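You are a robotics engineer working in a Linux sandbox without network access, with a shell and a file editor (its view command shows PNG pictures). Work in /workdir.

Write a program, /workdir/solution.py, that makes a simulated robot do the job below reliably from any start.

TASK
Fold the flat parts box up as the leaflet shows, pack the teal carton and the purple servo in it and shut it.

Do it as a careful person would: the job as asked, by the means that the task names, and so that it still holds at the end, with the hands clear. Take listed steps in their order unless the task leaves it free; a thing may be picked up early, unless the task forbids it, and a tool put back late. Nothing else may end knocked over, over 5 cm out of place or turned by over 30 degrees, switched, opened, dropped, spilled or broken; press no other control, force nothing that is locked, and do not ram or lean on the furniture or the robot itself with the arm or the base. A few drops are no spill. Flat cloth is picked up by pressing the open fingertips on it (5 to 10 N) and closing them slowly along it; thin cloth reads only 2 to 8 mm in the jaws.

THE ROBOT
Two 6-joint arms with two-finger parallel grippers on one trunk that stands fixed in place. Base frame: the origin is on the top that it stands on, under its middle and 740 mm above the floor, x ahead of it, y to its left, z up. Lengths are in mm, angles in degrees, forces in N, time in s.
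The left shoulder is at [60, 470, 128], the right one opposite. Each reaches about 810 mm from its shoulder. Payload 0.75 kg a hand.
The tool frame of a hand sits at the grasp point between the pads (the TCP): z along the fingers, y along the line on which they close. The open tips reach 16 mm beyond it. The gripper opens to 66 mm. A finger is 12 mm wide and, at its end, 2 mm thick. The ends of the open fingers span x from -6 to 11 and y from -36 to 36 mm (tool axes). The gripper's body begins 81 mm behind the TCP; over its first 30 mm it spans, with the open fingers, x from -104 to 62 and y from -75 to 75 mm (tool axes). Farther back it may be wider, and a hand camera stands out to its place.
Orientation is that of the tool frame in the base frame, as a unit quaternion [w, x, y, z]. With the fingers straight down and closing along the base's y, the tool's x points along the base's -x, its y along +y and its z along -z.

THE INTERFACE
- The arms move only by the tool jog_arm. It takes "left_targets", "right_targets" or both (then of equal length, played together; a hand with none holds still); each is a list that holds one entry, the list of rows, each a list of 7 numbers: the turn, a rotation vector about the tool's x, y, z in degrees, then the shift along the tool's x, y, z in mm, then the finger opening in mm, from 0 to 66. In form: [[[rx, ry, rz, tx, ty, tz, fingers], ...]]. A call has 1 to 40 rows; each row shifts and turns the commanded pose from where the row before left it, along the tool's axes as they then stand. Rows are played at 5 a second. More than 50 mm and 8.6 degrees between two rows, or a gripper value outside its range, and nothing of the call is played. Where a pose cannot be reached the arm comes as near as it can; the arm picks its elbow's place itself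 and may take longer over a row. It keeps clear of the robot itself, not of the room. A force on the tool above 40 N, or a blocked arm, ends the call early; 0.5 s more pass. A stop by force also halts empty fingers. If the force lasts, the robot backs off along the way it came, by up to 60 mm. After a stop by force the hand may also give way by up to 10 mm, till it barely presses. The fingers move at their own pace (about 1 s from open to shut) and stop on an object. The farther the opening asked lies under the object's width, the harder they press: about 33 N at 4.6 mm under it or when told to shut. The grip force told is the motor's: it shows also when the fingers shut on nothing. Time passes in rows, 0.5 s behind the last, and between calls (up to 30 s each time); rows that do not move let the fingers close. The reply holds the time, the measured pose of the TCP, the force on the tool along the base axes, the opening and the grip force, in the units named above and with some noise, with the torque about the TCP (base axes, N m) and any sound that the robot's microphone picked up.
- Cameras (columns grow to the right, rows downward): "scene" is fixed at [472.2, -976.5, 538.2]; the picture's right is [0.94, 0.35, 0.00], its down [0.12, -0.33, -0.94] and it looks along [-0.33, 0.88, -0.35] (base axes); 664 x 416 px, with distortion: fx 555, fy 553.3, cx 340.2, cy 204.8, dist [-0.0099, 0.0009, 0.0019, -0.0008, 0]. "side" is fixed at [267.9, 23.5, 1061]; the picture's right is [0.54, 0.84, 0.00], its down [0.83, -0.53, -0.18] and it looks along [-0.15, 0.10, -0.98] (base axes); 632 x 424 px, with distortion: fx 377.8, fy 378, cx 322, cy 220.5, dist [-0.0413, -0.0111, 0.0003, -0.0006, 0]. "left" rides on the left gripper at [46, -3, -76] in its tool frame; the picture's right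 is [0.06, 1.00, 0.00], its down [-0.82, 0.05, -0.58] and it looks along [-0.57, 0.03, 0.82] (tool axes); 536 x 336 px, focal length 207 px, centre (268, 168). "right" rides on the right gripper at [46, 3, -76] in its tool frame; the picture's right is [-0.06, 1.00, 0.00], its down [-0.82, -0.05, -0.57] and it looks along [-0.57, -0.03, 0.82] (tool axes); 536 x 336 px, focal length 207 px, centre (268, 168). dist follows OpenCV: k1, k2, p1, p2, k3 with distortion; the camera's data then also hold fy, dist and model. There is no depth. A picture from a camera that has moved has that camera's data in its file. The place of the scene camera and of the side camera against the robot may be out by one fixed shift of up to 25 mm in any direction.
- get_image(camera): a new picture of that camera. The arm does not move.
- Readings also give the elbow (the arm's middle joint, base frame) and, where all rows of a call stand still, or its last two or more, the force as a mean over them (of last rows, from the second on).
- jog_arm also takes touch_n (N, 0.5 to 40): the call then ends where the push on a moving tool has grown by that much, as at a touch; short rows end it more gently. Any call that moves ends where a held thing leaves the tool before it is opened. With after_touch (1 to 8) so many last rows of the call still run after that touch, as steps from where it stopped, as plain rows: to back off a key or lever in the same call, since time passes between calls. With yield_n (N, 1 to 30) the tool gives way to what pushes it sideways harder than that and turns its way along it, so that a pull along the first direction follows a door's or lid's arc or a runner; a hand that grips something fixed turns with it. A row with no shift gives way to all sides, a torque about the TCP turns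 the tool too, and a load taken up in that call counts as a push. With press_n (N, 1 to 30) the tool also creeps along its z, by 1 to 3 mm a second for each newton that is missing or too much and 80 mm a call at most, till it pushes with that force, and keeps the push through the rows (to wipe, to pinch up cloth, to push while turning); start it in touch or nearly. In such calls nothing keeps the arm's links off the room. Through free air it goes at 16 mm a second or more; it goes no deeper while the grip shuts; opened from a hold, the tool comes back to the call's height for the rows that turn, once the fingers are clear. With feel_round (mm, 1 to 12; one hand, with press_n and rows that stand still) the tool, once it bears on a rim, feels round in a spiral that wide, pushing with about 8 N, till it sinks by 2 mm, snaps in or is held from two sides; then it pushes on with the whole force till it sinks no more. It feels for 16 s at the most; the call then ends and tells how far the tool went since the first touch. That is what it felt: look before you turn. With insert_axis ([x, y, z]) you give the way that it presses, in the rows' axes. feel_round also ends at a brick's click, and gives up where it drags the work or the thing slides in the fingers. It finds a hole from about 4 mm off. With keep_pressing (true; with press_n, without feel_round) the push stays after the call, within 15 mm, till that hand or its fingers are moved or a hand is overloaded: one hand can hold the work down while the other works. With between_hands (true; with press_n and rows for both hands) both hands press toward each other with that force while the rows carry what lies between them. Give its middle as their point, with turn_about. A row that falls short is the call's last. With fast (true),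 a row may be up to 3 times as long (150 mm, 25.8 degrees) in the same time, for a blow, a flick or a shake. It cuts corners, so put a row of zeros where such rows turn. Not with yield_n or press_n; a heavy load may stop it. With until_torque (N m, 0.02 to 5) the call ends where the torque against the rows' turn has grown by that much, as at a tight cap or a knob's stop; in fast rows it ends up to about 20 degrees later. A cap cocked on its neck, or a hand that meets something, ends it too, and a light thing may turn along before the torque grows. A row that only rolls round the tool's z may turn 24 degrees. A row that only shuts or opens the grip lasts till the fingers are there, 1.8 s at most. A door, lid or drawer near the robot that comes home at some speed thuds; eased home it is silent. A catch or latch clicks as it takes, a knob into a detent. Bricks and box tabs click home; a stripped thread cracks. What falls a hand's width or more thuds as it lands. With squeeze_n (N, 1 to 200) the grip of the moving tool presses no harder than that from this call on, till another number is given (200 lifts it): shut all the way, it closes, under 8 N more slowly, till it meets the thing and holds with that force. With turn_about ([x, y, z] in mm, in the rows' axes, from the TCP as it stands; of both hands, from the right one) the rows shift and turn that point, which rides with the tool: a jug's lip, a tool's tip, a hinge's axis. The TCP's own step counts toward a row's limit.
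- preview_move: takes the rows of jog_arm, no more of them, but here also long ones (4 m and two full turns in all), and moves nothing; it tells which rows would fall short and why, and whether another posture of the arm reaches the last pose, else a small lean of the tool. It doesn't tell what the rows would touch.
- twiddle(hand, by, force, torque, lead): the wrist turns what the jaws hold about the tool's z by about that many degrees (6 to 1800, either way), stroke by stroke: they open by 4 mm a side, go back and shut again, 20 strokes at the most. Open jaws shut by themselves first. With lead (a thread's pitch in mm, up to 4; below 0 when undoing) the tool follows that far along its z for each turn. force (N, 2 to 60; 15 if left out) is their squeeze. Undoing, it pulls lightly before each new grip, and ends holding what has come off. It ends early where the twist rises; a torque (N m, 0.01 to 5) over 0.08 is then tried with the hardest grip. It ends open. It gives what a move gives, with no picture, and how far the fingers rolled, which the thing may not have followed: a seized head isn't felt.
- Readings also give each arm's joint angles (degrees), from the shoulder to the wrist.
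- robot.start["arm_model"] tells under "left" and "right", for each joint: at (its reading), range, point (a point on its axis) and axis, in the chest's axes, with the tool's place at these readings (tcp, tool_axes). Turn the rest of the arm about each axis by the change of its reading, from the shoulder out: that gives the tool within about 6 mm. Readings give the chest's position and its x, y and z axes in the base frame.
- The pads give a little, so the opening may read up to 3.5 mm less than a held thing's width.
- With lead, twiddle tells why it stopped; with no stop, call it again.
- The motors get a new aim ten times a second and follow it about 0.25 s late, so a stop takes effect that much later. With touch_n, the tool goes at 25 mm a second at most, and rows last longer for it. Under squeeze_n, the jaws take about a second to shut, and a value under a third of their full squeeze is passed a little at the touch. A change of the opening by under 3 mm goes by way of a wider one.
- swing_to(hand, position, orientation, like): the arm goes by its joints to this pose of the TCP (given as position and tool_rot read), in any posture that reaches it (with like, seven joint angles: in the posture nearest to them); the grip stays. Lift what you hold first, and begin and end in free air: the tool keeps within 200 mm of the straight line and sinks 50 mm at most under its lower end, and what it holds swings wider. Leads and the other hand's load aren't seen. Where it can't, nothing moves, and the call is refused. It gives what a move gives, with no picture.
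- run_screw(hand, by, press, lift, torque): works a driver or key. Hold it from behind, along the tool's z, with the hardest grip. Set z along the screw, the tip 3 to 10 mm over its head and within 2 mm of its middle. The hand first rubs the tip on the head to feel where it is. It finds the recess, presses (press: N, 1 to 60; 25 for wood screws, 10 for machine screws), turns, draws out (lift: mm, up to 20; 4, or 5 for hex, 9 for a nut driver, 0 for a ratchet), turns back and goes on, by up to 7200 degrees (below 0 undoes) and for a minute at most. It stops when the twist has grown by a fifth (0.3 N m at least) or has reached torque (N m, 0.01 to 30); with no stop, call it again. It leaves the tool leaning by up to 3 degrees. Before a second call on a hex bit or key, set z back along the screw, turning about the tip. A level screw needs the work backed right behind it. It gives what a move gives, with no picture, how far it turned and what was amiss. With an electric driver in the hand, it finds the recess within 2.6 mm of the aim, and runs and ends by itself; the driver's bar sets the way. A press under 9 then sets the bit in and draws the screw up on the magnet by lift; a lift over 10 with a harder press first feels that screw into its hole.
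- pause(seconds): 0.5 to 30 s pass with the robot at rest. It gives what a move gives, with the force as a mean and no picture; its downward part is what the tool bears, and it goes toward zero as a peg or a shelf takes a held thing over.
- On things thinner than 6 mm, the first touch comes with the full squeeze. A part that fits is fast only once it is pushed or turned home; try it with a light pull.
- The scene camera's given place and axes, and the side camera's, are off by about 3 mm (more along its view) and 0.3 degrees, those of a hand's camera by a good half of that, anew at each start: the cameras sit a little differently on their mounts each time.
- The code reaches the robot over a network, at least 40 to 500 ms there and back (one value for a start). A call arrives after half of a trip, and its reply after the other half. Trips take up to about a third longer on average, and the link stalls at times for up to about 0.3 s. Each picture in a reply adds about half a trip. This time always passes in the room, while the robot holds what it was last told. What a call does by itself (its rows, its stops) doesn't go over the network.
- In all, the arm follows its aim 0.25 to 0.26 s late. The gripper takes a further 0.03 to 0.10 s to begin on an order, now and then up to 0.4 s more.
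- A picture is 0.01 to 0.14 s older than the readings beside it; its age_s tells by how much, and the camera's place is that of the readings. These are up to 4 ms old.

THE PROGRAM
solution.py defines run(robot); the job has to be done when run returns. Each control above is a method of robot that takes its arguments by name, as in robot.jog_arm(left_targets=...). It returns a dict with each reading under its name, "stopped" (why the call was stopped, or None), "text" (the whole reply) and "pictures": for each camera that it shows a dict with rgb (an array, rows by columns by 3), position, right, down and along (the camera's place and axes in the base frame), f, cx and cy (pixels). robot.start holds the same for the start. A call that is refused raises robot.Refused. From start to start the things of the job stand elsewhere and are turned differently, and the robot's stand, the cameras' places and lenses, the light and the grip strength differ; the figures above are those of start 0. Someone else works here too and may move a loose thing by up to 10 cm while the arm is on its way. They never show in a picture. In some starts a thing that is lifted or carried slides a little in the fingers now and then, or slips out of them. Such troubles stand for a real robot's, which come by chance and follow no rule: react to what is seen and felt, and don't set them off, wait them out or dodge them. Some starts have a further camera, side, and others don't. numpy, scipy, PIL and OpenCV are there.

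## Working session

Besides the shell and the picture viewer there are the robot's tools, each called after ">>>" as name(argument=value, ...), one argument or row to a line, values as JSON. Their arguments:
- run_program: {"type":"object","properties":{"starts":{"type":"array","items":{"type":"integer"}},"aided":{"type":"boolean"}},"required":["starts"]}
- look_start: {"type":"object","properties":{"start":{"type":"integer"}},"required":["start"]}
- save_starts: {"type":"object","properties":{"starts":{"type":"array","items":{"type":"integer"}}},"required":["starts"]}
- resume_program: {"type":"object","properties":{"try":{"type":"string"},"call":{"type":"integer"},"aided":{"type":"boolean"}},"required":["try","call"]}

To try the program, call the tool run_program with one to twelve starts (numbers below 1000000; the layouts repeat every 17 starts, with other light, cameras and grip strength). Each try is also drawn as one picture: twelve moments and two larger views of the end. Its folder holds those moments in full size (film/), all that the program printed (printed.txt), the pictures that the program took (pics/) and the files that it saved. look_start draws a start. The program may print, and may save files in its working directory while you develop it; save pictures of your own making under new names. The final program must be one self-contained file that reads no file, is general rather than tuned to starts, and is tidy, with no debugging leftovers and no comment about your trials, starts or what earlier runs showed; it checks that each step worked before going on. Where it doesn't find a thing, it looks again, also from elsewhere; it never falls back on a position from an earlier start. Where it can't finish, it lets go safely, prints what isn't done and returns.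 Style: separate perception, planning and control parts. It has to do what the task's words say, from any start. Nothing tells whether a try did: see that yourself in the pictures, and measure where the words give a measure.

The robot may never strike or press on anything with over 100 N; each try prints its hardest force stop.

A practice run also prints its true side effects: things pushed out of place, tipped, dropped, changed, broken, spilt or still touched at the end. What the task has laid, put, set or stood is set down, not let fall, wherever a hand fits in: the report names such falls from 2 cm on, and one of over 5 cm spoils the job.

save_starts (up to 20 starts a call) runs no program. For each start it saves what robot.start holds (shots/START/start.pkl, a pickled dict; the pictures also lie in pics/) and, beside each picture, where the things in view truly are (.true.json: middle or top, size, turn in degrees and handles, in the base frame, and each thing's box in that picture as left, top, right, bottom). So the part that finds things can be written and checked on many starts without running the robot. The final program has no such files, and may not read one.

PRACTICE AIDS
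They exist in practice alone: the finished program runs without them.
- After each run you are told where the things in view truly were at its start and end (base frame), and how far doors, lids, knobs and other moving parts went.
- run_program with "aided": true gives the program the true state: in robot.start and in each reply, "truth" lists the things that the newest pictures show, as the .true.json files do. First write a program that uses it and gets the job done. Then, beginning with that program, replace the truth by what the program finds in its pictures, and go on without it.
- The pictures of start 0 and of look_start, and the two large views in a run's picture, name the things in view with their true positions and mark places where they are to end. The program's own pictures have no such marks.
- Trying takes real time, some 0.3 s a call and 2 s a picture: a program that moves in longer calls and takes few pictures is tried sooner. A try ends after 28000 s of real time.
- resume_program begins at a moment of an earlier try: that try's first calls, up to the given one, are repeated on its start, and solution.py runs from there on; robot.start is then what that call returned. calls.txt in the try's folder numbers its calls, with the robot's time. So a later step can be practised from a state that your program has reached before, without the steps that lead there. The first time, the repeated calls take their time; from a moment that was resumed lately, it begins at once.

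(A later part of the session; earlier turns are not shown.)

```bash
cd /workdir && cat src/r_fold.py
```

```text
HOLD = vec(4, -68, 0)  # where the far hand holds the floor down


class Folding(Bench):
    """Sides, ears and front wall: the steps that make a tray of the blank. Creases spring
    back, so each is bent well past its place."""

    def hold_front(self):
        """Bring the blank to the work place and hold its floor down with the far hand."""
        arms, station = self.arms, self.station(145, 188)
        if self.far in arms.pressing:
            arms.lift(self.near)
            if self.is_off_its_spot():
                self.release_front()
        if self.far not in arms.pressing:
            self.slide_box(station, HOLD)
            self.park(self.near)
            self.hold(self.far, *HOLD[:2], self.axes(self.far, 0, -28), opening=46, newtons=7)
        self.square(station)
        self.drag(self.far, station, tolerance=18)
        arms.keep_pressing(self.far, 25, 0)

    def release_front(self):
        """Lift the far hand, righting it on the way so that its wrist stays bent."""
        self.arms.lift(self.far, 40)
        self.tracker.loosen_box(10, 2)
        self.arms.move(self.far, [self.at((0, -95, 85), self.axes(self.far, 0, -18), 46),
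                                  self.view(self.far, 0, -170, 115, -14)(), STILL], step=25, free=True)

    def is_off_its_spot(self):
        return norm((self.tip(self.far) - HOLD)[:2]) > 20

    def hold_has_slipped(self):
        station = self.station(145, 188)
        return (self.far not in self.arms.pressing or self.is_off_its_spot() or abs(self.askew(station)) > 9
                or norm((station.origin - self.tracker.box().origin)[:2]) > 40)

    def pick_up_edge(self, beside, inward):
        """Give a flat panel a first bend: a fingertip on the table bears against its edge
        and rises slowly, so that the pad takes it along. Tells how high it got."""
        hand, arms, bearing = self.near, self.arms, 18
        inward = self.tracker.box().axes @ inward
        arms.settle(hand, beside)
        arms.press(hand, 4, [STILL] * 8)
        table, away = arms.tool(hand).origin[2], arms.shifted(hand, Z * 30 - inward * 2)
        arms.move(hand, [arms.shifted(hand, Z * 2), arms.shifted(hand, inward * (bearing + 14) + Z * 2), STILL], step=4)
        reached, lag = 0.0, bearing
        for _ in range(24):
            push = np.clip(0.7 + 0.4 * (bearing - lag), 0.7, 2.5)
            arms.move(hand, [arms.shifted(hand, inward * push + Z * 3)], step=2)
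            lag = (arms.goal(hand).origin - arms.tool(hand).origin) @ inward
            if lag < bearing / 4:
                break
            reached = arms.tool(hand).origin[2] - table
            if reached > 27:
                arms.wait(1)
                break
        arms.move(hand, [away, STILL], step=15, free=True)
        self.tracker.loosen_box(7, 2)
        return reached

    def swing(self, s, peak):
        """Push a side on round its crease. The pad sticks to the card, so each short step
        sets out from where the fingertip really is."""
        hand, arms = self.near, self.arms

        def polar():
            x, _, z = self.tip(hand, s * X) - (s * SIDE_X, 0, BOARD / 2)
            return np.hypot(x, z), heading((s * x, z)) % 360

        def onward(angle):
            return self.tracker.box().axes @ (Z * cos(angle) - s * X * sin(angle))

        for _ in range(10):
            (radius, angle), push = polar(), norm(arms.force(hand))
            if angle > peak - 2 or push > 35:
                break
            step = min(radius * np.radians(peak - angle), np.interp(push, (18, 32), (8, 3)))
            lead = np.clip((arms.goal(hand).origin - arms.tool(hand).origin) @ onward(angle), 0, 22)
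            goal = arms.tool(hand).origin + arms.eased(hand, onward(angle + 5)) * (lead + step)
            if not arms.move(hand, [Pose(Frame(arms.goal(hand).axes, goal))], step=5):
                break
        log('   swung', ii(polar()), ii(arms.force(hand)))

    def fold_side(self, s, attempt):
        hand, arms, tracker, name = self.near, self.arms, self.tracker, ("side", s)
        waiting = self.view(hand, s * 110, 50)

        def finger(x, z, lean=7, opening=OPEN, lean_y=0):
            return self.at((s * x, -30, z), self.axes(hand, s * lean, lean_y), opening, s * X)

        def on_side(angle, lean, opening):
            x, z = SIDE_X + 46 * cos(angle) + 1.5 * sin(angle), 1.5 + 46 * sin(angle)
            return finger(x, z, lean, opening, np.interp(angle, (70, 120), (0, 16)))

        def come_beside():
            if self.hold_has_slipped():
                self.hold_front()
            arms.travel(hand, waiting(), height=100)
            self.hover(hand, lambda: finger(SIDE_EDGE + 6, 30), height=100)

        if tracker.angle(name) > 35:
            self.hover(hand, lambda: finger(SIDE_EDGE - 14, 90, 12), height=100)
            arms.settle(hand, finger(SIDE_EDGE - 14, 34, 20), tolerance=4)
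        else:
            come_beside()
            for _ in range(5):
                if tracker.angle(name) >= 6.5:
                    break
                if self.hold_has_slipped():
                    come_beside()
                reached = self.pick_up_edge(finger(SIDE_EDGE + 6, 7), -s * X)
                tracker.expect(name, max(0.0, 0.9 * reached - 15), 1.5)
                self.look(hand)
            arms.move(hand, [finger(SIDE_EDGE + 6, 1), finger(137, 3, 12), finger(130, 16, 16),
                             finger(123, 32, 20), finger(113, 44, 20)], step=4, turn_step=2)
            tracker.loosen_box(4, 1)
            tracker.doubt(name, -2, 100, 55)
            if self.measure(hand, name) < 20:
                arms.lift(hand, 100)
                return False
        arms.follow(hand, [on_side(78, 20, 56), on_side(98, 22, 42), on_side(122, 26, 26)], most=(8, 8, 12))
        self.swing(s, min(162, 150 + 5 * attempt))
        self.dev(hand)
        arms.wait(12)
        arms.move(hand, [on_side(135, 24, 26), on_side(110, 24, 26), on_side(88, 20, 26),
                         finger(101, 75, 15, 26), finger(104, 100, 10, OPEN), STILL], step=15)
        tracker.loosen_box(3, 1)
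        tracker.doubt(name, -2, 110, 90)
        for t in (-1, 1):
            tracker.expect(("ear", s, t), -25, 12)
        angle = self.measure(hand, name, [self.view(hand, s * 130, 50), self.view(hand, s * 20, 50)])
        for t in (-1, 1):
            tracker.doubt(("ear", s, t), -55, 5, np.interp(angle, (78, 88, 96), (0, -15, -45)))
        arms.travel(hand, waiting(), height=100)
        self.look(hand)
        return angle > 83 - attempt

    def fold_sides(self):
        self.insist(self.near, "the blank is not at the work place", lambda _: self.hold_front() or True)
        for s in (-1, 1):
            self.insist(self.near, "a side does not stand", self.fold_side, s, attempts=5)

    def behind_ear(self, s, t, angle, z=None, frame=None):
        """One fingertip behind an ear at this angle. It works low, so that the side stays up."""
        gap = 1.5 + 6 * abs(sin(angle)) + 4 * max(0, -cos(angle))
        x = 96 - 46 * sin(angle) + gap * cos(angle)
        y = EAR_Y + 46 * cos(angle) + gap * sin(angle)
        z = z or np.interp(angle, (-20, 0, 30, 60, 90, 120, 150), (16, 18, 22, 25, 25, 22, 18))
        lean_x = np.interp(angle, (-50, 20, 45, 90, 150), (12 if t > 0 else 0, 10, 10, 0, -8))
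        lean_y = np.interp(angle, (0, 40, 90, 130), (-4, 5, 5, 0)) if t > 0 else -22
        roll = s * t * np.interp(angle, (60, 120), (0, 25))
        return self.at((s * x, t * y, z), self.axes(self.near if t > 0 else self.far, s * lean_x, lean_y, roll),
                       np.interp(angle, (10, 50), (OPEN, 36)), s * X, frame)

    def fold_ear(self, s, t, attempt):
        hand, arms, tracker = self.near if t > 0 else self.far, self.arms, self.tracker
        name, peak = ("ear", s, t), (152 if t > 0 else 158) + 5 * min(attempt, 2)

        def finger(angle, z=None):
            return self.behind_ear(s, t, angle, z)

        self.hover(hand, lambda: Pose(finger(tracker.angle(name) - 20, 85).frame, OPEN), height=90)
        start = tracker.angle(name) - 20
        arms.move(hand, [finger(start, 80), finger(start, None if t > 0 else 24), STILL], step=20)
        if t < 0:
            arms.settle(hand, finger(start), tolerance=4)
        if not arms.is_near(hand, finger(start).frame, 18):
            raise Snag("the finger does not get behind the ear")
        arms.move(hand, [finger(a) for a in np.arange(start, peak, 10)] + [finger(peak)] + [STILL] * 10, step=10)
        self.dev(hand)
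        arms.move(hand, [finger(a) for a in (130, 110, 90, 70)]
                  + [finger(70, 70), Pose(finger(70, 100).frame, OPEN), STILL], step=20)
        tracker.loosen_box(3, 1)
        tracker.expect(("side", s), tracker.angle(("side", s)) - 2, 4)
        tracker.doubt(name, -2, 120, 80)
        lean = min(0, 22 * t)
        return self.measure(hand, name, [self.view(hand, s * 40, t * 98, 100, lean),
                                         self.view(hand, s * 90, t * 60, 100, lean)]) > 76 - 3 * attempt

    def fold_back_ears(self):
        self.drag(self.far, self.station(160, 175))
        for s in (-1, 1):
            self.insist(self.near, "a back ear is not turned in", self.fold_ear, s, 1, attempts=4)

    def fold_front_ears(self):
        hand = self.near
        self.park(hand)
        self.release_front()
        self.hold(hand, 0, 50, self.across(hand), opening=40, newtons=14)
        for s in (int(self.lane), -int(self.lane)):
            self.insist(self.far, "a front ear is not turned in", self.fold_front_ear, s, attempts=4)

    def fold_front_ear(self, s, attempt):
        """Bring the box far enough from the mast for the far hand to get behind the ear."""
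        box, start = self.tracker.box(), self.tracker.angle(("ear", s, -1)) - 20
        for x in range(160, 211, 10):
            station = self.station(x, 208)
            tight = Frame(box.axes, station.origin - vec(1, self.lane, 0) * (8 + 3 * attempt))
            if self.arms.reaches(self.far, [self.behind_ear(s, -1, start, 85, tight)]
                                 + [self.behind_ear(s, -1, start + more, None, tight) for more in (0, 15, 30)]):
                break
        log('   station', x)
        self.drag(self.near, station)
        return self.fold_ear(s, -1, attempt)

    def on_side_wall(self, z, opening, x=SIDE_X, frame=None):
        """The near hand's grip on the side that faces the mast."""
        return self.at((-self.lane * x, 30, z), self.axes(self.near, 0, 10), opening, frame=frame)

    def grip_side(self, attempt):
        hand, arms, tracker = self.near, self.arms, self.tracker

        def over(z, opening):
            return self.on_side_wall(z, opening, SIDE_X + 35 * cos(tracker.angle(("side", -self.lane))))

        arms.lift(hand, 95)
        tracker.loosen_box(8, 2)
        self.hover(hand, lambda: over(95, OPEN), height=95)
        arms.settle(hand, over(70, 54))
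        arms.follow(hand, [over(24, 54)], step=15)
        arms.move(hand, [Pose(None, 0), STILL])
        self.dev(hand)
        if not 1 < arms.opening(hand) < 8 or self.tip(hand)[2] > 40:
            raise Snag("the fingers missed the side")
        tracker.state[:3] += tracker.box().axes @ X * (self.tip(hand)[0] + self.lane * SIDE_X)
        tracker.expect(("side", -self.lane), 90, 2)
        self.grip_height = self.tip(hand)[2]
        return True

    def carry_box(self, station):
        """Move the box by its gripped side."""
        poses = [self.on_side_wall(self.grip_height + up, 0, frame=station) for up in (3, 2)]
        self.arms.follow(self.near, poses, step=15)
        self.arms.move(self.near, [self.arms.shifted(self.near, -8 * Z), STILL], step=4)
        log('   carried', ii(self.arms.force(self.near)))
        self.tracker.place_box(*station.origin[:2], heading(station.axes[:, 0]), 6, 3)

    def raise_front_wall(self, attempt):
        """The near hand lifts the box, so that a far fingertip gets under the inner wall's
        edge. That finger curls the inner wall and pushes the front wall up."""
        hand, arms, tracker = self.far, self.arms, self.tracker

        def finger(y, z, lean=26):
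            return self.at((0, y, z), self.across(hand, -lean), OPEN, -Y)

        def under_wall(front, curl):
            return finger(*self.on_panel("inner", (0, 19 - INNER_EDGE, 0), front=front, top=curl / 2, inner=curl / 2)[1:])

        self.carry_box(self.station(160, 190))
        self.hover(hand, lambda: finger(-190, 90, 10), height=90)
        self.hover(hand, lambda: finger(-INNER_EDGE - 14, 45), height=60)
        arms.settle(hand, finger(-INNER_EDGE - 14, 8), tolerance=3)
        arms.move(self.near, [arms.shifted(self.near, Z * 42), STILL], step=10)
        arms.follow(hand, [finger(4 - INNER_EDGE, 4), finger(12 + 2 * attempt - INNER_EDGE, 4)])
        arms.move(self.near, [arms.shifted(self.near, -Z * 42), STILL], step=10)
        arms.move(hand, [finger(14 - INNER_EDGE, 10), under_wall(0, 35), under_wall(3, 52), under_wall(10, 64)], step=4)
        self.dev(hand)
        arms.move(hand, [under_wall(a, 66) for a in (20, 30, 40, 50, 60, 70, 77)] + [STILL] * 10, step=6)
        self.dev(hand)
        arms.move(hand, [under_wall(70, 50), finger(-150, 100, 20), finger(-160, 130, 20), STILL], step=20)
        tracker.loosen_box(4, 2)
        tracker.expect("top", 7, 6)
        tracker.expect("inner", 3, 4)
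        tracker.doubt("front", -2, 95, 45)
        return self.measure(hand, "front", [self.view(hand, 0, -150, 140, -10)]) > 30

    def fold_front(self):
        self.arms.travel(self.far, self.at((0, -190, 130), self.across(self.far, -10), OPEN))
        self.insist(self.near, "the box cannot be taken by its side", self.grip_side)
        self.insist(self.far, "the front wall does not rise", self.raise_front_wall, attempts=4)

    def set_side(self, s, attempt):
        """Creases stick: a side that was pushed out stays up again once it is pushed back."""
        hand, arms = self.far, self.arms

        def finger(x, z, opening=50):
            return self.at((s * x, -35, z), self.axes(hand, s * 8, -20), opening, s * X)

        self.hover(hand, lambda: finger(120, 95, OPEN), height=95)
        arms.move(hand, [finger(120, 80), finger(120, 44)], step=20)
        arms.settle(hand, finger(118, 42), tolerance=4)
        arms.move(hand, [finger(81, 46), STILL, STILL, finger(116, 42), finger(120, 95, OPEN)], step=8)
        self.tracker.expect(("side", s), 89, 3)
        return True

    def advance(self):
        self.arms.travel(self.far, self.at((0, -215, 130), self.across(self.far, -20), OPEN))
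        self.carry_box(self.station(160, 125))
        self.insist(self.far, "a side does not stand", self.set_side, int(self.lane))

    def astride(self, y, z, lean, opening=56):
        """The far hand's inner fingertip at this point, with the outer one behind it."""
        return self.at((0, y, z), self.across(self.far, -lean), opening, Y)

    def on_inner_wall(self, slope):
        """Astride the double wall, with the inner wall at this angle from the front wall."""
        y, z = -76 + 37 * sin(slope), 61 - 37 * cos(slope)
        return self.astride(y, z, np.interp(slope, (35, 100, 180), (8, 21, 25)), np.interp(slope, (35, 90), (38, 57)))

    def tip_inner_wall(self):
        """Right the front wall and turn the inner wall down into the tray."""
        hand, arms, tracker = self.far, self.arms, self.tracker

        def by_edge(back, up, opening):
            _, y, z = self.on_panel("inner", (0, -INNER_EDGE - 4, 0))
            return self.astride(y - back, z + up, 30, opening)

        def behind_wall(angle):
            return self.astride(-WALL_Y - 92 * cos(angle), 92 * sin(angle), 30, 16 if angle < 65 else 50)

        def on_front(angle, out=0, up=0):
            _, y, z = self.on_panel("front", (0, -WALL_Y - 46, 0), front=angle)
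            return self.at((0, y - out, z + up), self.across(hand, -30), OPEN, -Y)

        if tracker.angle("top") + tracker.angle("inner") < 70:
            self.hover(hand, lambda: by_edge(10, 30, OPEN), height=135)
            arms.settle(hand, by_edge(18, 10, 16), tolerance=4)
            arms.follow(hand, [by_edge(16, -12, 16), by_edge(8, -26, 16)]
                        + [behind_wall(a) for a in np.linspace(min(tracker.angle("front") + 8, 70), 75, 3)]
                        + [self.on_inner_wall(slope) for slope in (190, 160, 130, 105)])
            down = [self.astride(-39, 56, 17, 53)] + [self.on_inner_wall(slope) for slope in (62, 48, 36)]
        else:
            self.hover(hand, lambda: on_front(tracker.angle("front"), 22, 60), height=135)
            arms.settle(hand, on_front(tracker.angle("front"), 18, 14), tolerance=4)
            arms.follow(hand, [on_front(tracker.angle("front"), 14, 0)]
                        + [on_front(a) for a in np.linspace(tracker.angle("front"), 90, 4)]
                        + [self.astride(-31, 70, 22, 50), self.astride(-39, 58, 15, 42)])
            down = [self.astride(*place) for place in ((-43, 48, 12, 39), (-47, 39, 10, 36), (-52, 31, 8, 36))]
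        self.dev(hand)
        arms.follow(hand, down, most=(8, 10, 24))
        self.dev(hand)

    def pinch_double_wall(self, z):
        """Squeeze the two walls together. Rocking the hand lifts the tabs over the floor."""
        hand, arms = self.far, self.arms

        def pinch(lean, opening=0, gap=None):
            y = -WALL_Y - BOARD / 2 + (gap or arms.opening(hand)) / 2
            return self.at((0, y, z), self.across(hand, -lean), opening)

        arms.move(hand, [pinch(0, gap, gap) for gap in (30, 26, 22, 18)] + [pinch(0, 0, 14), STILL])
        self.dev(hand)
        for leans in ((5, 10, -3), (9, -4)):
            for lean in leans:
                arms.move(hand, [pinch(lean), STILL], turn_step=3)
                self.dev(hand)
            if arms.clicks:
                break
        return 5 < arms.opening(hand) < 11.5

    def close_double_wall(self):
        hand, arms = self.far, self.arms
        for z in (20, 5):
            arms.follow(hand, [self.astride(-53, z + 8, 3, 38)] + [self.astride(-53, z, 0, 38)] * 2, most=(8, 6, 30))
            self.dev(hand)
            if self.tip(hand)[2] > 40:
                return False
            if self.pinch_double_wall(self.tip(hand)[2]):
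                arms.move(hand, [STILL, Pose(None, 0), STILL], squeeze_n=5)
                self.dev(hand)
                arms.relax(hand)
                arms.move(hand, [Pose(None, 30)], squeeze_n=200)
                return True
        return False

    def wall_is_shut(self, likely):
        """Look whether the double wall has stayed shut or has sprung open again."""
        tracker = self.tracker
        tracker.loosen_box(5, 2)
        tracker.covered = [("ear", s, -1) for s in (-1, 1)]
        self.arms.travel(self.far, self.view(self.far, 0, -75, 125, -8)(), height=125)
        shut = [{"front": (90, 1), "top": (80, 1), "inner": (100, 1)}] if likely else []
        sprung = [{"front": (48, 6), "top": (top, 7), "inner": (inner, 9)}
                  for top, inner in ((35, 68), (56, 48), (52, 26), (42, 4), (10, 4))]
        tracker.choose(self.arms.shot(self.far), shut + sprung)
        return tracker.angle("front") > 80

    def seat_tabs(self):
        """Press on the wall's top until both tabs have clicked into the floor."""
        hand, arms = self.far, self.arms
        for x in (0, 22, -22):
            if arms.clicks >= 2:
                break
            self.hover(hand, self.view(hand, x, -75, 110, -8), height=110)
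            arms.settle(hand, self.view(hand, x, -75, 70, -8)(), tolerance=4)
            for newtons in (8, 16, 22):
                if arms.clicks < 2:
                    arms.press(hand, newtons, [STILL] * 8, arms.downward(hand))
            self.dev(hand)
            arms.lift(hand, 130)
        return arms.clicks >= 2

    def roll_inner_wall(self, attempt):
        self.tip_inner_wall()
        closed = self.close_double_wall()
        self.arms.move(self.far, [Pose(None, 46), STILL])
        self.arms.lift(self.far, 125, OPEN)
        return self.wall_is_shut(closed) and self.seat_tabs()

    def tuck_inner_wall(self):
        self.arms.clicks = 0
        self.insist(self.far, "the tabs of the inner wall are not home", self.roll_inner_wall, attempts=4)
```

```bash
cd /workdir && W=230 N=90 dev/C 095_start147 tuck_inner_wall 2>&1 | head -90
```

```text
# 095_start147
== tuck_inner_wall call 323 t567
 L51l 59/150 (162 -127 180) T(160 -129 179) front=39/52 top=10/-1
 >tip_in1747 t588 front=67 top=97 inner=8 (2 -63 72) F(2 -12 13) g57/0 lean(0 -23) T(160 -128 2 179 0)
 !337 stopped in row 4 (left hand): the force on the tool passed i
#337 tip_inner_wall1748 F (2 -60 71) lag(0 0 0) F(-2 14 5) g53 q(79 29 79 2 54 75) stopped in row 4 (left hand): the force on the tool passed its limit a
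 !339 stopped in row 5 (left hand): the force on the tool passed i
#339 tip_inner_wall1748 F (1 -60 69) lag(0 0 0) F(-1 7 4) g43 q(79 31 75 0 60 76) stopped in row 5 (left hand): the force on the tool passed its limit a
 >tip_in1749 t597 front=77 top=95 inner=8 (-1 -62 67) F(4 -18 24) g38/0 lean(1 -13) T(160 -128 2 179 0)
 !342 stopped in row 4 (left hand): the force on the tool passed i
#342 close_double_wall1772 F (-1 -61 67) lag(0 0 0) F(-2 9 5) g38 q(80 35 68 -1 67 77) stopped in row 4 (left hand): the force on the tool passed its limit a
 >close_1773 t604 front=78 top=95 inner=8 (-1 -59 67) F(-0 3 29) g39/4 lean(1 -8) T(160 -129 2 179 0)
 choose [('(69 142)', '(48 10 4)'), ('(68 154)', '(43 48 20)'), ('(67 155)', '(50 44 8)')]
 C52l (164 -126 181) T(160 -128 179) front=38/48 top=55/10 inner=5/4
 L53l 47/140 (164 -125 181) T(160 -128 179) front=38/43 top=55/10
 >tip_in1747 t636 front=47 top=104 inner=10 (-0 -61 69) F(2 -14 6) g57/0 lean(1 -27) T(160 -128 2 179 0)
 !365 stopped in row 3 (left hand): the force on the tool passed i
#365 tip_inner_wall1748 F (-4 -59 67) lag(0 0 0) F(-1 7 4) g48 q(78 26 85 2 47 74) stopped in row 3 (left hand): the force on the tool passed its limit a
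 !367 stopped in row 5 (left hand): the force on the tool passed i
#367 tip_inner_wall1748 F (-6 -62 63) lag(0 0 0) F(-0 -1 3) g39 q(79 32 74 -1 62 76) stopped in row 5 (left hand): the force on the tool passed its limit a
 >tip_in1749 t643 front=51 top=105 inner=7 (-6 -62 63) F(-0 -1 3) g39/1 lean(1 -14) T(159 -132 2 177 0)
 !370 stopped in row 5 (left hand): the force on the tool passed i
#370 close_double_wall1772 F (-8 -64 60) lag(0 0 0) F(-1 11 6) g39 q(79 38 64 -3 74 78) stopped in row 5 (left hand): the force on the tool passed its limit a
 >close_1773 t650 front=47 top=107 inner=7 (-8 -64 59) F(2 -23 27) g39/2 lean(1 -4) T(159 -132 2 177 0)
 choose [('(88 187)', '(71 4 0)'), ('(76 175)', '(41 45 20)'), ('(72 174)', '(42 47 17)')]
 C54l (169 -131 181) T(159 -132 177) front=38/71 top=64/4 inner=5/0
 L55l 38/138 (169 -130 181) T(159 -132 177) front=38/71 top=64/3
 >tip_in1747 t681 front=44 top=107 inner=9 (1 -66 69) F(4 -20 11) g57/2 lean(0 -22) T(160 -132 2 177 0)
 !392 stopped in row 3 (left hand): the force on the tool passed i
#392 tip_inner_wall1748 F (-4 -61 67) lag(0 0 0) F(-2 10 6) g49 q(77 30 78 3 55 71) stopped in row 3 (left hand): the force on the tool passed its limit a
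 !394 stopped in row 4 (left hand): the force on the tool passed i
#394 tip_inner_wall1748 F (-6 -62 66) lag(0 0 0) F(-1 5 4) g40 q(78 33 72 -0 63 74) stopped in row 4 (left hand): the force on the tool passed its limit a
 >tip_in1749 t688 front=47 top=107 inner=7 (-6 -62 66) F(-1 5 4) g40/1 lean(1 -14) T(160 -139 2 174 0)
 !397 stopped in row 5 (left hand): the force on the tool passed i
#397 close_double_wall1772 F (-8 -65 63) lag(0 0 0) F(-2 13 6) g38 q(79 39 62 -3 75 76) stopped in row 5 (left hand): the force on the tool passed its limit a
 >close_1773 t695 front=43 top=110 inner=6 (-9 -65 62) F(3 -26 28) g39/4 lean(1 -4) T(160 -139 2 174 0)
 choose [('(88 185)', '(71 5 -1)'), ('(75 165)', '(40 46 20)'), ('(75 164)', '(41 47 18)')]
 C56l (171 -137 180) T(160 -139 174) front=36/71 top=65/5 inner=5/-1
 L57l 40/135 (171 -136 179) T(160 -139 174) front=36/71 top=65/3
 >tip_in1747 t726 front=40 top=109 inner=9 (1 -65 65) F(5 -15 2) g57/0 lean(0 -22) T(160 -139 2 175 0)
 !419 stopped in row 4 (left hand): the force on the tool passed i
#419 tip_inner_wall1748 F (-4 -61 63) lag(0 0 0) F(-3 8 7) g50 q(77 33 73 2 60 69) stopped in row 4 (left hand): the force on the tool passed its limit a
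 !421 stopped in row 5 (left hand): the force on the tool passed i
#421 tip_inner_wall1748 F (-6 -66 60) lag(0 0 0) F(-1 8 3) g43 q(78 35 69 -0 65 71) stopped in row 5 (left hand): the force on the tool passed its limit a
 >tip_in1749 t733 front=41 top=110 inner=6 (-6 -66 60) F(-1 8 3) g43/1 lean(1 -13) T(161 -145 2 172 0)
 !424 stopped in row 4 (left hand): the force on the tool passed i
#424 close_double_wall1772 F (-8 -67 57) lag(0 0 0) F(-2 8 3) g40 q(78 41 58 -3 77 72) stopped in row 4 (left hand): the force on the tool passed its limit a
 >close_1773 t740 front=36 top=113 inner=6 (-8 -68 56) F(4 -27 25) g39/3 lean(1 -3) T(160 -146 2 172 0)
 choose [('(88 181)', '(71 5 -2)'), ('(75 166)', '(40 47 20)'), ('(75 166)', '(40 48 18)')]
 C58l (175 -142 178) T(160 -146 172) front=34/71 top=68/5 inner=5/-2
UNFINISHED the tabs of the inner wall are not home
 peek scene ('(160 -145 2 172)', 0) inner=5 top=68 front=34
```

View /workdir/runs/095_start147/film.png

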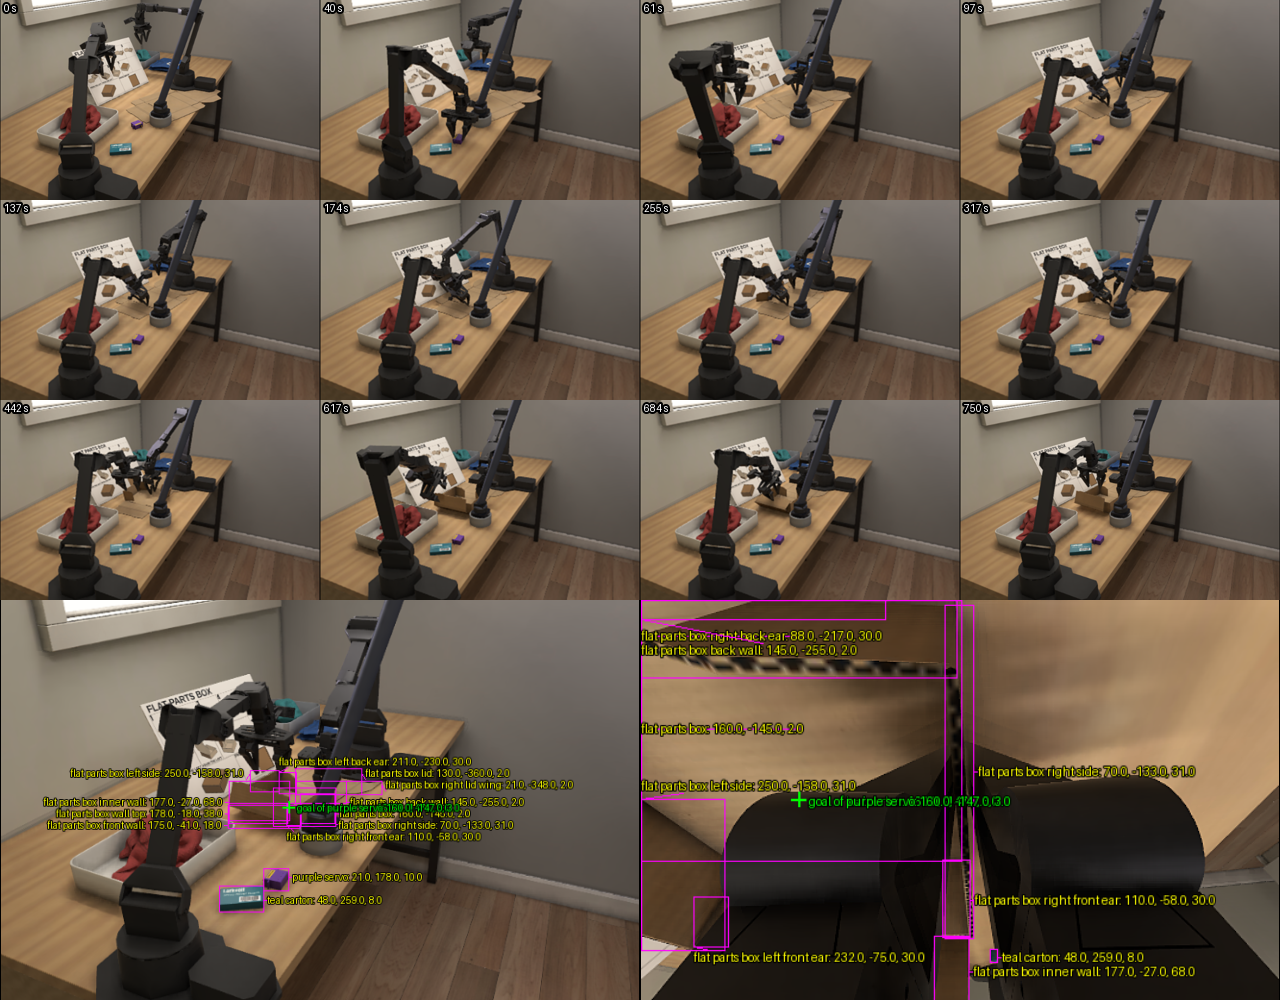

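```bash
cd /workdir && sed -n 150,464p src/c_tracker.py
```

```text
        self.state[index] = value
        self.covariance[index, :] = self.covariance[:, index] = 0
        self.covariance[index, index] = np.square(spread)

    def expect(self, name, angle, spread):
        self.assume([self.FOLDS + NAMES.index(name)], angle, spread)
        self.votes.pop(name, None)

    def doubt(self, name, low, high, likely):
        """A fold has been worked on: its angle is open until the pictures agree on one."""
        angles = np.arange(low, high + 0.1, 1.5)
        self.expect(name, likely, 0.05)
        self.votes[name] = (angles, -np.abs(angles - likely) / 60)

    @contextmanager
    def ignoring(self, name):
        """Leave a panel, and what hangs on it, out of the matching for a while."""
        self.covered.append(name)
        try:
            yield
        finally:
            self.covered.remove(name)

    def place_box(self, x, y, yaw, spread, yaw_spread):
        self.assume([0, 1, 5], (x, y, yaw), (spread, spread, yaw_spread))

    def loosen(self, index, spread):
        self.covariance[index, index] += np.square(spread)

    def loosen_box(self, spread, yaw_spread):
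        self.loosen([0, 1, 5], (spread, spread, yaw_spread))

    def loosen_folds(self, spread):
        folded = self.FOLDS + np.flatnonzero(np.abs(self.state[self.FOLDS:]) > 10)
        self.loosen(folded, spread)

    def loosen_hand(self, hand, shift, turned):
        """A hand's error wanders about zero as the hand moves."""
        index, usual = self.ERROR[hand], self.HAND_ERROR
        change = np.repeat([2 + 0.008 * shift + 0.02 * turned, 0.5 + 0.012 * turned], 3)
        kept = np.sqrt(1 - np.minimum(change / usual, 0.9) ** 2)
        self.state[index] *= kept
        self.covariance[index, :] *= kept[:, None]
        self.covariance[:, index] *= kept
        self.loosen(index, usual * np.sqrt(1 - kept ** 2))

    # ---- matching

    def lines(self, shot, state, pieces):
        """The chosen edge pieces in the box frame, and the camera there."""
        frames = panel_frames(state[self.FOLDS:])
        camera = self.box(state).relative(self.camera(shot, state))
        panel = EDGES.panel[pieces]
        axes = np.array([frame.axes for frame in frames.values()])[panel]
        origins = np.array([frame.origin for frame in frames.values()])[panel]
        middle, span, outward = (np.einsum("nij,nj->ni", axes, column[pieces])
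                                 for column in EDGES[:3])
        middle += origins
        sight, face = camera.origin - middle, axes[:, :, 2]
        on_face = EDGES.crease[pieces] | ((sight * outward).sum(1) < 0)
        middle += face * (np.sign((sight * face).sum(1)) * on_face * BOARD / 2)[:, None]
        return middle, span, outward, camera, frames

    def match(self, shot, state, pieces, reach):
        """How much the picture looks like each piece, at offsets across it (in pixels)."""
        middle, span, outward, camera, frames = self.lines(shot, state, pieces)
        pixels = shot.project(camera.inside(middle))
        along = shot.project(camera.inside(middle + span / 2)) - shot.project(
            camera.inside(middle - span / 2))
        length = np.linalg.norm(along, axis=1)
        normals = along[:, ::-1] * [1, -1] / (length[:, None] + 1e-9)
        gain = ((shot.project(camera.inside(middle + outward)) - pixels) * normals).sum(1)
        normals *= np.where(gain < 0, -1, 1)[:, None]
        depth = camera.inside(middle)[:, 2]
        size = vec(*shot.rgb.shape[1::-1])
        keep = (depth > 30) & (length > 2) & (np.abs(pixels - size / 2) < size / 2 + reach).all(1)
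        keep[keep] = ~hidden_by_panels(middle[keep], camera.origin, frames)
        if not keep.any():
            return None
        pieces, pixels, normals, along = pieces[keep], pixels[keep], normals[keep], along[keep]
        scale = shot.focal / depth[keep]

        offsets = np.arange(-reach - 7, reach + 7.1, 0.5)
        taps = np.linspace(-0.45, 0.45, 7)
        values = shot.sample(shot.layers, pixels[:, None, None]
                             + normals[:, None, None] * offsets[:, None, None]
                             + along[:, None, None] * taps[:, None])
        usable = minimum_filter1d(values[..., 2].min(2), 11, axis=1) > 0.5
        light, grey, _, warm = np.moveaxis(values.mean(2), -1, 0)

        def derivative(profile, width, order):
            centred = profile - profile.mean(1, keepdims=True)
            return gaussian_filter1d(centred, 2 * width, 1, order, truncate=5) * (2 * width) ** order

        thin, wide = derivative(light, 1.1, 2), derivative(light, 2.2, 2)
        step = np.abs(derivative(light, 1.2, 1))
        close = (scale > 1.2)[:, None]
        groove = np.where(close, wide, derivative(light, 1.4, 2)) - 0.35 * step
        lying = ((middle[keep, 2] < 5) & (np.abs(outward[keep, 2]) < 0.2))[:, None]
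        folded = (np.abs(state[self.FOLDS + EDGES.panel[pieces]]) > 20)[:, None]
        crease = np.where(folded, np.maximum(groove / 0.025, step / 0.05), groove / 0.012)
        flat_cut = np.maximum(-derivative(grey, 1.2, 1) / 0.015, (thin - 0.35 * step) / 0.04)
        raised_cut = np.maximum(np.where(close, wide, thin) / 0.06, step / 0.09)
        strength = np.where(EDGES.crease[pieces, None], crease,
                            np.where(lying, flat_cut, raised_cut))
        on_card = np.maximum(np.roll(warm, 8, 1), np.roll(warm, -8, 1)) > 0.5
        strength = np.tanh(strength).clip(0) * on_card * usable
        return Match(pieces, middle[keep], pixels, normals, scale, offsets, strength, usable)

    def jacobian(self, shot, state, found):
        """By how many pixels each piece moves across itself with each entry of the state."""
        box, camera = self.box(state), self.camera(shot, state)
        points = box(found.points)
        local = camera.inside(points)
        slope = np.column_stack([found.normals, -(found.normals * local[:, :2]).sum(1) / local[:, 2]])
        slope = slope * found.scale[:, None] @ camera.axes.T

        def turning(pivot):
            return np.radians(np.cross(points - pivot, slope))

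        jacobian = np.zeros((len(points), len(state)))
        jacobian[:, self.BOX] = np.column_stack([slope, turning(box.origin) @ box.axes])
        wrist = self.true_tool(shot.hand, shot.tool, state).origin
        jacobian[:, self.ERROR[shot.hand]] = -np.column_stack([slope, turning(wrist)])
        frames = panel_frames(state[self.FOLDS:])
        for index, (name, panel) in enumerate(PANELS.items()):
            frame = box.carry(frames[name])
            rate = turning(frame(panel.outward * panel.hinge + Z * BOARD / 2)) @ frame.axes @ np.cross(panel.outward, Z)
            jacobian[:, self.FOLDS + index] = rate * np.isin(EDGES.panel[found.pieces], family(name))
        return jacobian.clip(-40, 40)

    def search(self, shot, prior, covariance, pieces):
        """Cross-entropy search over the poses and the less certain folds, coarse to fine."""
        folds = self.FOLDS + np.flatnonzero(np.diag(covariance)[self.FOLDS:] > 4.5)
        index = np.r_[self.BOX, self.ERROR[shot.hand], folds]
        covariance = covariance[np.ix_(index, index)]
        information, state = np.linalg.inv(covariance), prior.copy()
        for reach, share in ((32, 1.5), (20, 0.4), (10, 0.08), (5, 0.01)):
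            found = self.match(shot, state, pieces, reach)
            if found is None:
                break
            jacobian = self.jacobian(shot, state, found)[:, index]
            expected = np.median(np.sqrt(((jacobian @ covariance) * jacobian).sum(1) * share))
            mean, spread = np.zeros(len(index)), covariance * share
            rows = np.arange(len(jacobian))
            evidence = found.strength - 0.15 * found.usable
            for k in range(7):
                width = max(0.5, min(expected / 3, reach / 7) * 0.75 ** k)
                smooth = gaussian_filter1d(evidence, 2 * width, 1) * np.sqrt(width + 0.5)
                trials = mean + self.random.standard_normal((1200, len(index))) @ np.linalg.cholesky(spread).T
                trials[0] = mean
                columns = np.rint((trials @ jacobian.T - found.offsets[0]) * 2).astype(int)
                away = trials + (state - prior)[index]
                scores = smooth[rows, columns.clip(0, len(found.offsets) - 1)].sum(1)
                scores -= 0.25 * ((away @ information) * away).sum(1)
                best = trials[np.argsort(-scores)[:60]]
                mean, spread = best.mean(0), np.cov(best.T) * 1.3 + covariance * 1e-5
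            state[index] += mean
        return state

    def sweep(self, shot, centre, reach, yaws, count):
        """Slide the whole model over the table; the best few places as (x, y, yaw)."""
        middle, span, _, eye, frames = self.lines(shot, self.state, self.settled_pieces())
        seen = np.flatnonzero(~hidden_by_panels(middle, eye.origin, frames))[::2]
        ends = np.stack([middle[seen] - span[seen] / 2, middle[seen] + span[seen] / 2])
        camera, maps = self.camera(shot), shot.line_maps(4)
        offsets = np.arange(-reach, reach + 1, 7.0)
        places = np.array([(x, y, 0) for x in offsets for y in offsets]) + centre
        origins = camera.inside(places).astype(np.float32)[:, None, None]
        scores = []
        for yaw in yaws:
            local = origins + (ends @ turn(yaw * Z).T @ camera.axes).astype(np.float32)
            a, b = np.moveaxis(shot.project(local), 1, 0)
            way = np.rint(np.arctan2(*(b - a).T[::-1]).T * 8 / np.pi).astype(int) % 8
            column, row = np.moveaxis(((a + b) / 2 + 1).clip(0, vec(*maps.shape[:0:-1]) - 1).astype(int), -1, 0)
            scores.append((maps[way, row, column] * (local[:, 0, :, 2] > 30)).sum(1))
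        scores, best = np.array(scores), []
        for _ in range(count):
            turned, place = np.unravel_index(scores.argmax(), scores.shape)
            best.append((*places[place, :2], yaws[turned]))
            close = np.linalg.norm(places - places[place], axis=1) < 22
            scores[np.outer(np.abs(yaws - yaws[turned]) < 13, close)] = -np.inf
        return best

    @staticmethod
    def peaks(found, slack=0.0):
        """For each piece: the offset and strength of its best match nearby, and if it shows."""
        tolerance = (1.0 + 1.2 * found.scale + slack)[:, None]
        weighted = found.strength * np.exp(-0.5 * (found.offsets / tolerance) ** 2)
        columns = weighted.argmax(1)
        return found.offsets[columns], weighted.max(1), found.usable[:, len(found.offsets) // 2]

    def evidence(self, shot, state, pieces, known=None):
        """Points for the pieces that show and against those that should. Pieces that fall
        on a line which the `known` ones already explain count for nothing."""
        found = self.match(shot, state, pieces, 4)
        if found is None:
            return 0.0, 0
        _, strength, shows = self.peaks(found)
        if known is not None:
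            gap = found.pixels[:, None] - known.pixels
            shows = shows & ~((np.abs((gap * known.normals).sum(2)) < 2 + known.scale)
                              & (np.linalg.norm(gap, axis=2) < 9 * known.scale)
                              & (np.abs(found.normals @ known.normals.T) > 0.95)).any(1)
        return float((strength - 0.42)[shows].sum()), int(shows.sum())

    def pieces_of(self, names):
        """Which pieces move when these panels turn."""
        moving = np.zeros(len(EDGES.panel), bool)
        for name in names:
            members = family(name)
            moving |= np.isin(EDGES.panel, members) & ~(EDGES.crease & (EDGES.panel == members[0]))
        return moving

    def settled_pieces(self):
        """The pieces whose place in the box is known."""
        return np.flatnonzero(~self.pieces_of([*self.votes, *self.covered]))

    def fold_evidence(self, shot, name, angles):
        """How well a panel's edges match the picture at each of these fold angles."""
        open_children = [other for other in self.votes if NAMES.index(other) in family(name)[1:]]
        pieces = np.flatnonzero(self.pieces_of([name]) & ~self.pieces_of(open_children))
        known = self.match(shot, self.state, self.settled_pieces(), 4)
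        trial, scores = self.state.copy(), []
        for angle in angles:
            trial[self.FOLDS + NAMES.index(name)] = angle
            scores.append(self.evidence(shot, trial, pieces, known)[0])
        return np.array(scores)

    def vote(self, shot):
        """Add a picture's say on the doubted folds, and close those that it makes clear."""
        for name in [name for name in NAMES if name in self.votes]:
            angles, votes = self.votes[name]
            votes += self.fold_evidence(shot, name, angles)
            best = angles[np.argmax(gaussian_filter1d(votes, 1.0))]
            self.state[self.FOLDS + NAMES.index(name)] = best
            rival = votes[np.abs(angles - best) > 10].max(initial=0.0)
            self.margins[name] = votes.max() - rival
            if self.margins[name] > 4:
                self.expect(name, best, 2)

    def refine(self, shot, prior, covariance, state, pieces):
        """Iterated Kalman correction from the pieces that match."""
        narrowed = covariance
        for slack in (2.0, 1.0, 0.0):
            found = self.match(shot, state, pieces, 6)
            if found is None:
                break
            offsets, strength, _ = self.peaks(found, slack)
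            good = strength > 0.35
            if good.sum() < 6:
                break
            jacobian = self.jacobian(shot, state, found)[good]
            noise = np.diag(((0.8 + 1.2 * found.scale[good]) / strength[good]) ** 2)
            cross = covariance @ jacobian.T
            gain = np.linalg.solve(jacobian @ cross + noise, cross.T).T
            state = prior + gain @ (offsets[good] + jacobian @ (state - prior))
            narrowed = covariance - gain @ cross.T
        return state, (narrowed + narrowed.T) / 2

    def fit(self, shot, spread, place=None):
        """The best explanation of a picture, with the box this much less certain, or at
        another place. The filter stays as it is."""
        prior, covariance, index = self.state.copy(), self.covariance.copy(), [0, 1, 5]
        if place is not None:
            prior[index], covariance[index, :], covariance[:, index] = place, 0, 0
        covariance[index, index] += np.square([spread, spread, spread / 4])
        pieces = self.settled_pieces()
        state = self.search(shot, prior, covariance, pieces)
        state, covariance = self.refine(shot, prior, covariance, state, pieces)
        return Fit(*self.evidence(shot, state, pieces), state, covariance)

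    def fit_anywhere(self, shot, centre, reach, yaws, count=3):
        fits = [self.fit(shot, 6, place) for place in self.sweep(shot, centre, reach, yaws, count)]
        return max(fits, key=lambda fit: fit.score)

    def adopt(self, shot, fit):
        self.state, self.covariance = fit.state, fit.covariance
        pieces = self.settled_pieces()
        score, count = self.evidence(shot, self.state, pieces[self.pieces_of(["lid"])[pieces]])
        self.lid_agreement = score / max(count, 1)
        self.vote(shot)

    def choose(self, shot, guesses, enough=1.0):
        """Adopt the guess, a dict of fold angles and their spreads, that fits a picture best.
        The first guess is taken at once if its score for each piece is enough."""
        state, covariance, fits = self.state, self.covariance, []
        for guess in guesses:
            self.state, self.covariance = state.copy(), covariance.copy()
            for name, (angle, spread) in guess.items():
                self.expect(name, angle, spread)
            fits.append(max((self.fit(shot, spread) for spread in (1, 6)), key=lambda fit: fit.score))
            if fits[0].score > enough * fits[0].count:
                break
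        log('   choose', [(ii(fit[:2]), ii([fit.state[18 + NAMES.index(n)] for n in guess])) for fit in sorted(fits, key=lambda f: .2 * f.count - f.score)[:3]])
        self.adopt(shot, max(fits, key=lambda fit: fit.score - 0.2 * fit.count))

    def correct(self, shot, loose):
        """Take in a picture; tells whether the box was recognised in it. A loose box is
        also sought farther off, in case it has been moved."""
        best = self.fit(shot, 1)
        for spread in (6, 16):
            if best.count < 20 or best.score < 0.36 * best.count:
                other = self.fit(shot, spread)
                best = other if other.score > best.score + 2 else best
        if loose and (best.count < 60 or best.score < 0.36 * best.count):
            other = self.fit_anywhere(shot, self.box().origin, 112, self.state[5] + np.arange(-24, 25, 4))
            if other.score > max(15, 1.15 * best.score + 4, 0.25 * other.count):
                best = other
        self.quality = best[:2]  # dev
        self.agreement = best.score / max(best.count, 1)
        if best.count < 15 or best.score < 0.17 * best.count:
            return False
        self.adopt(shot, best)
        return True
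```

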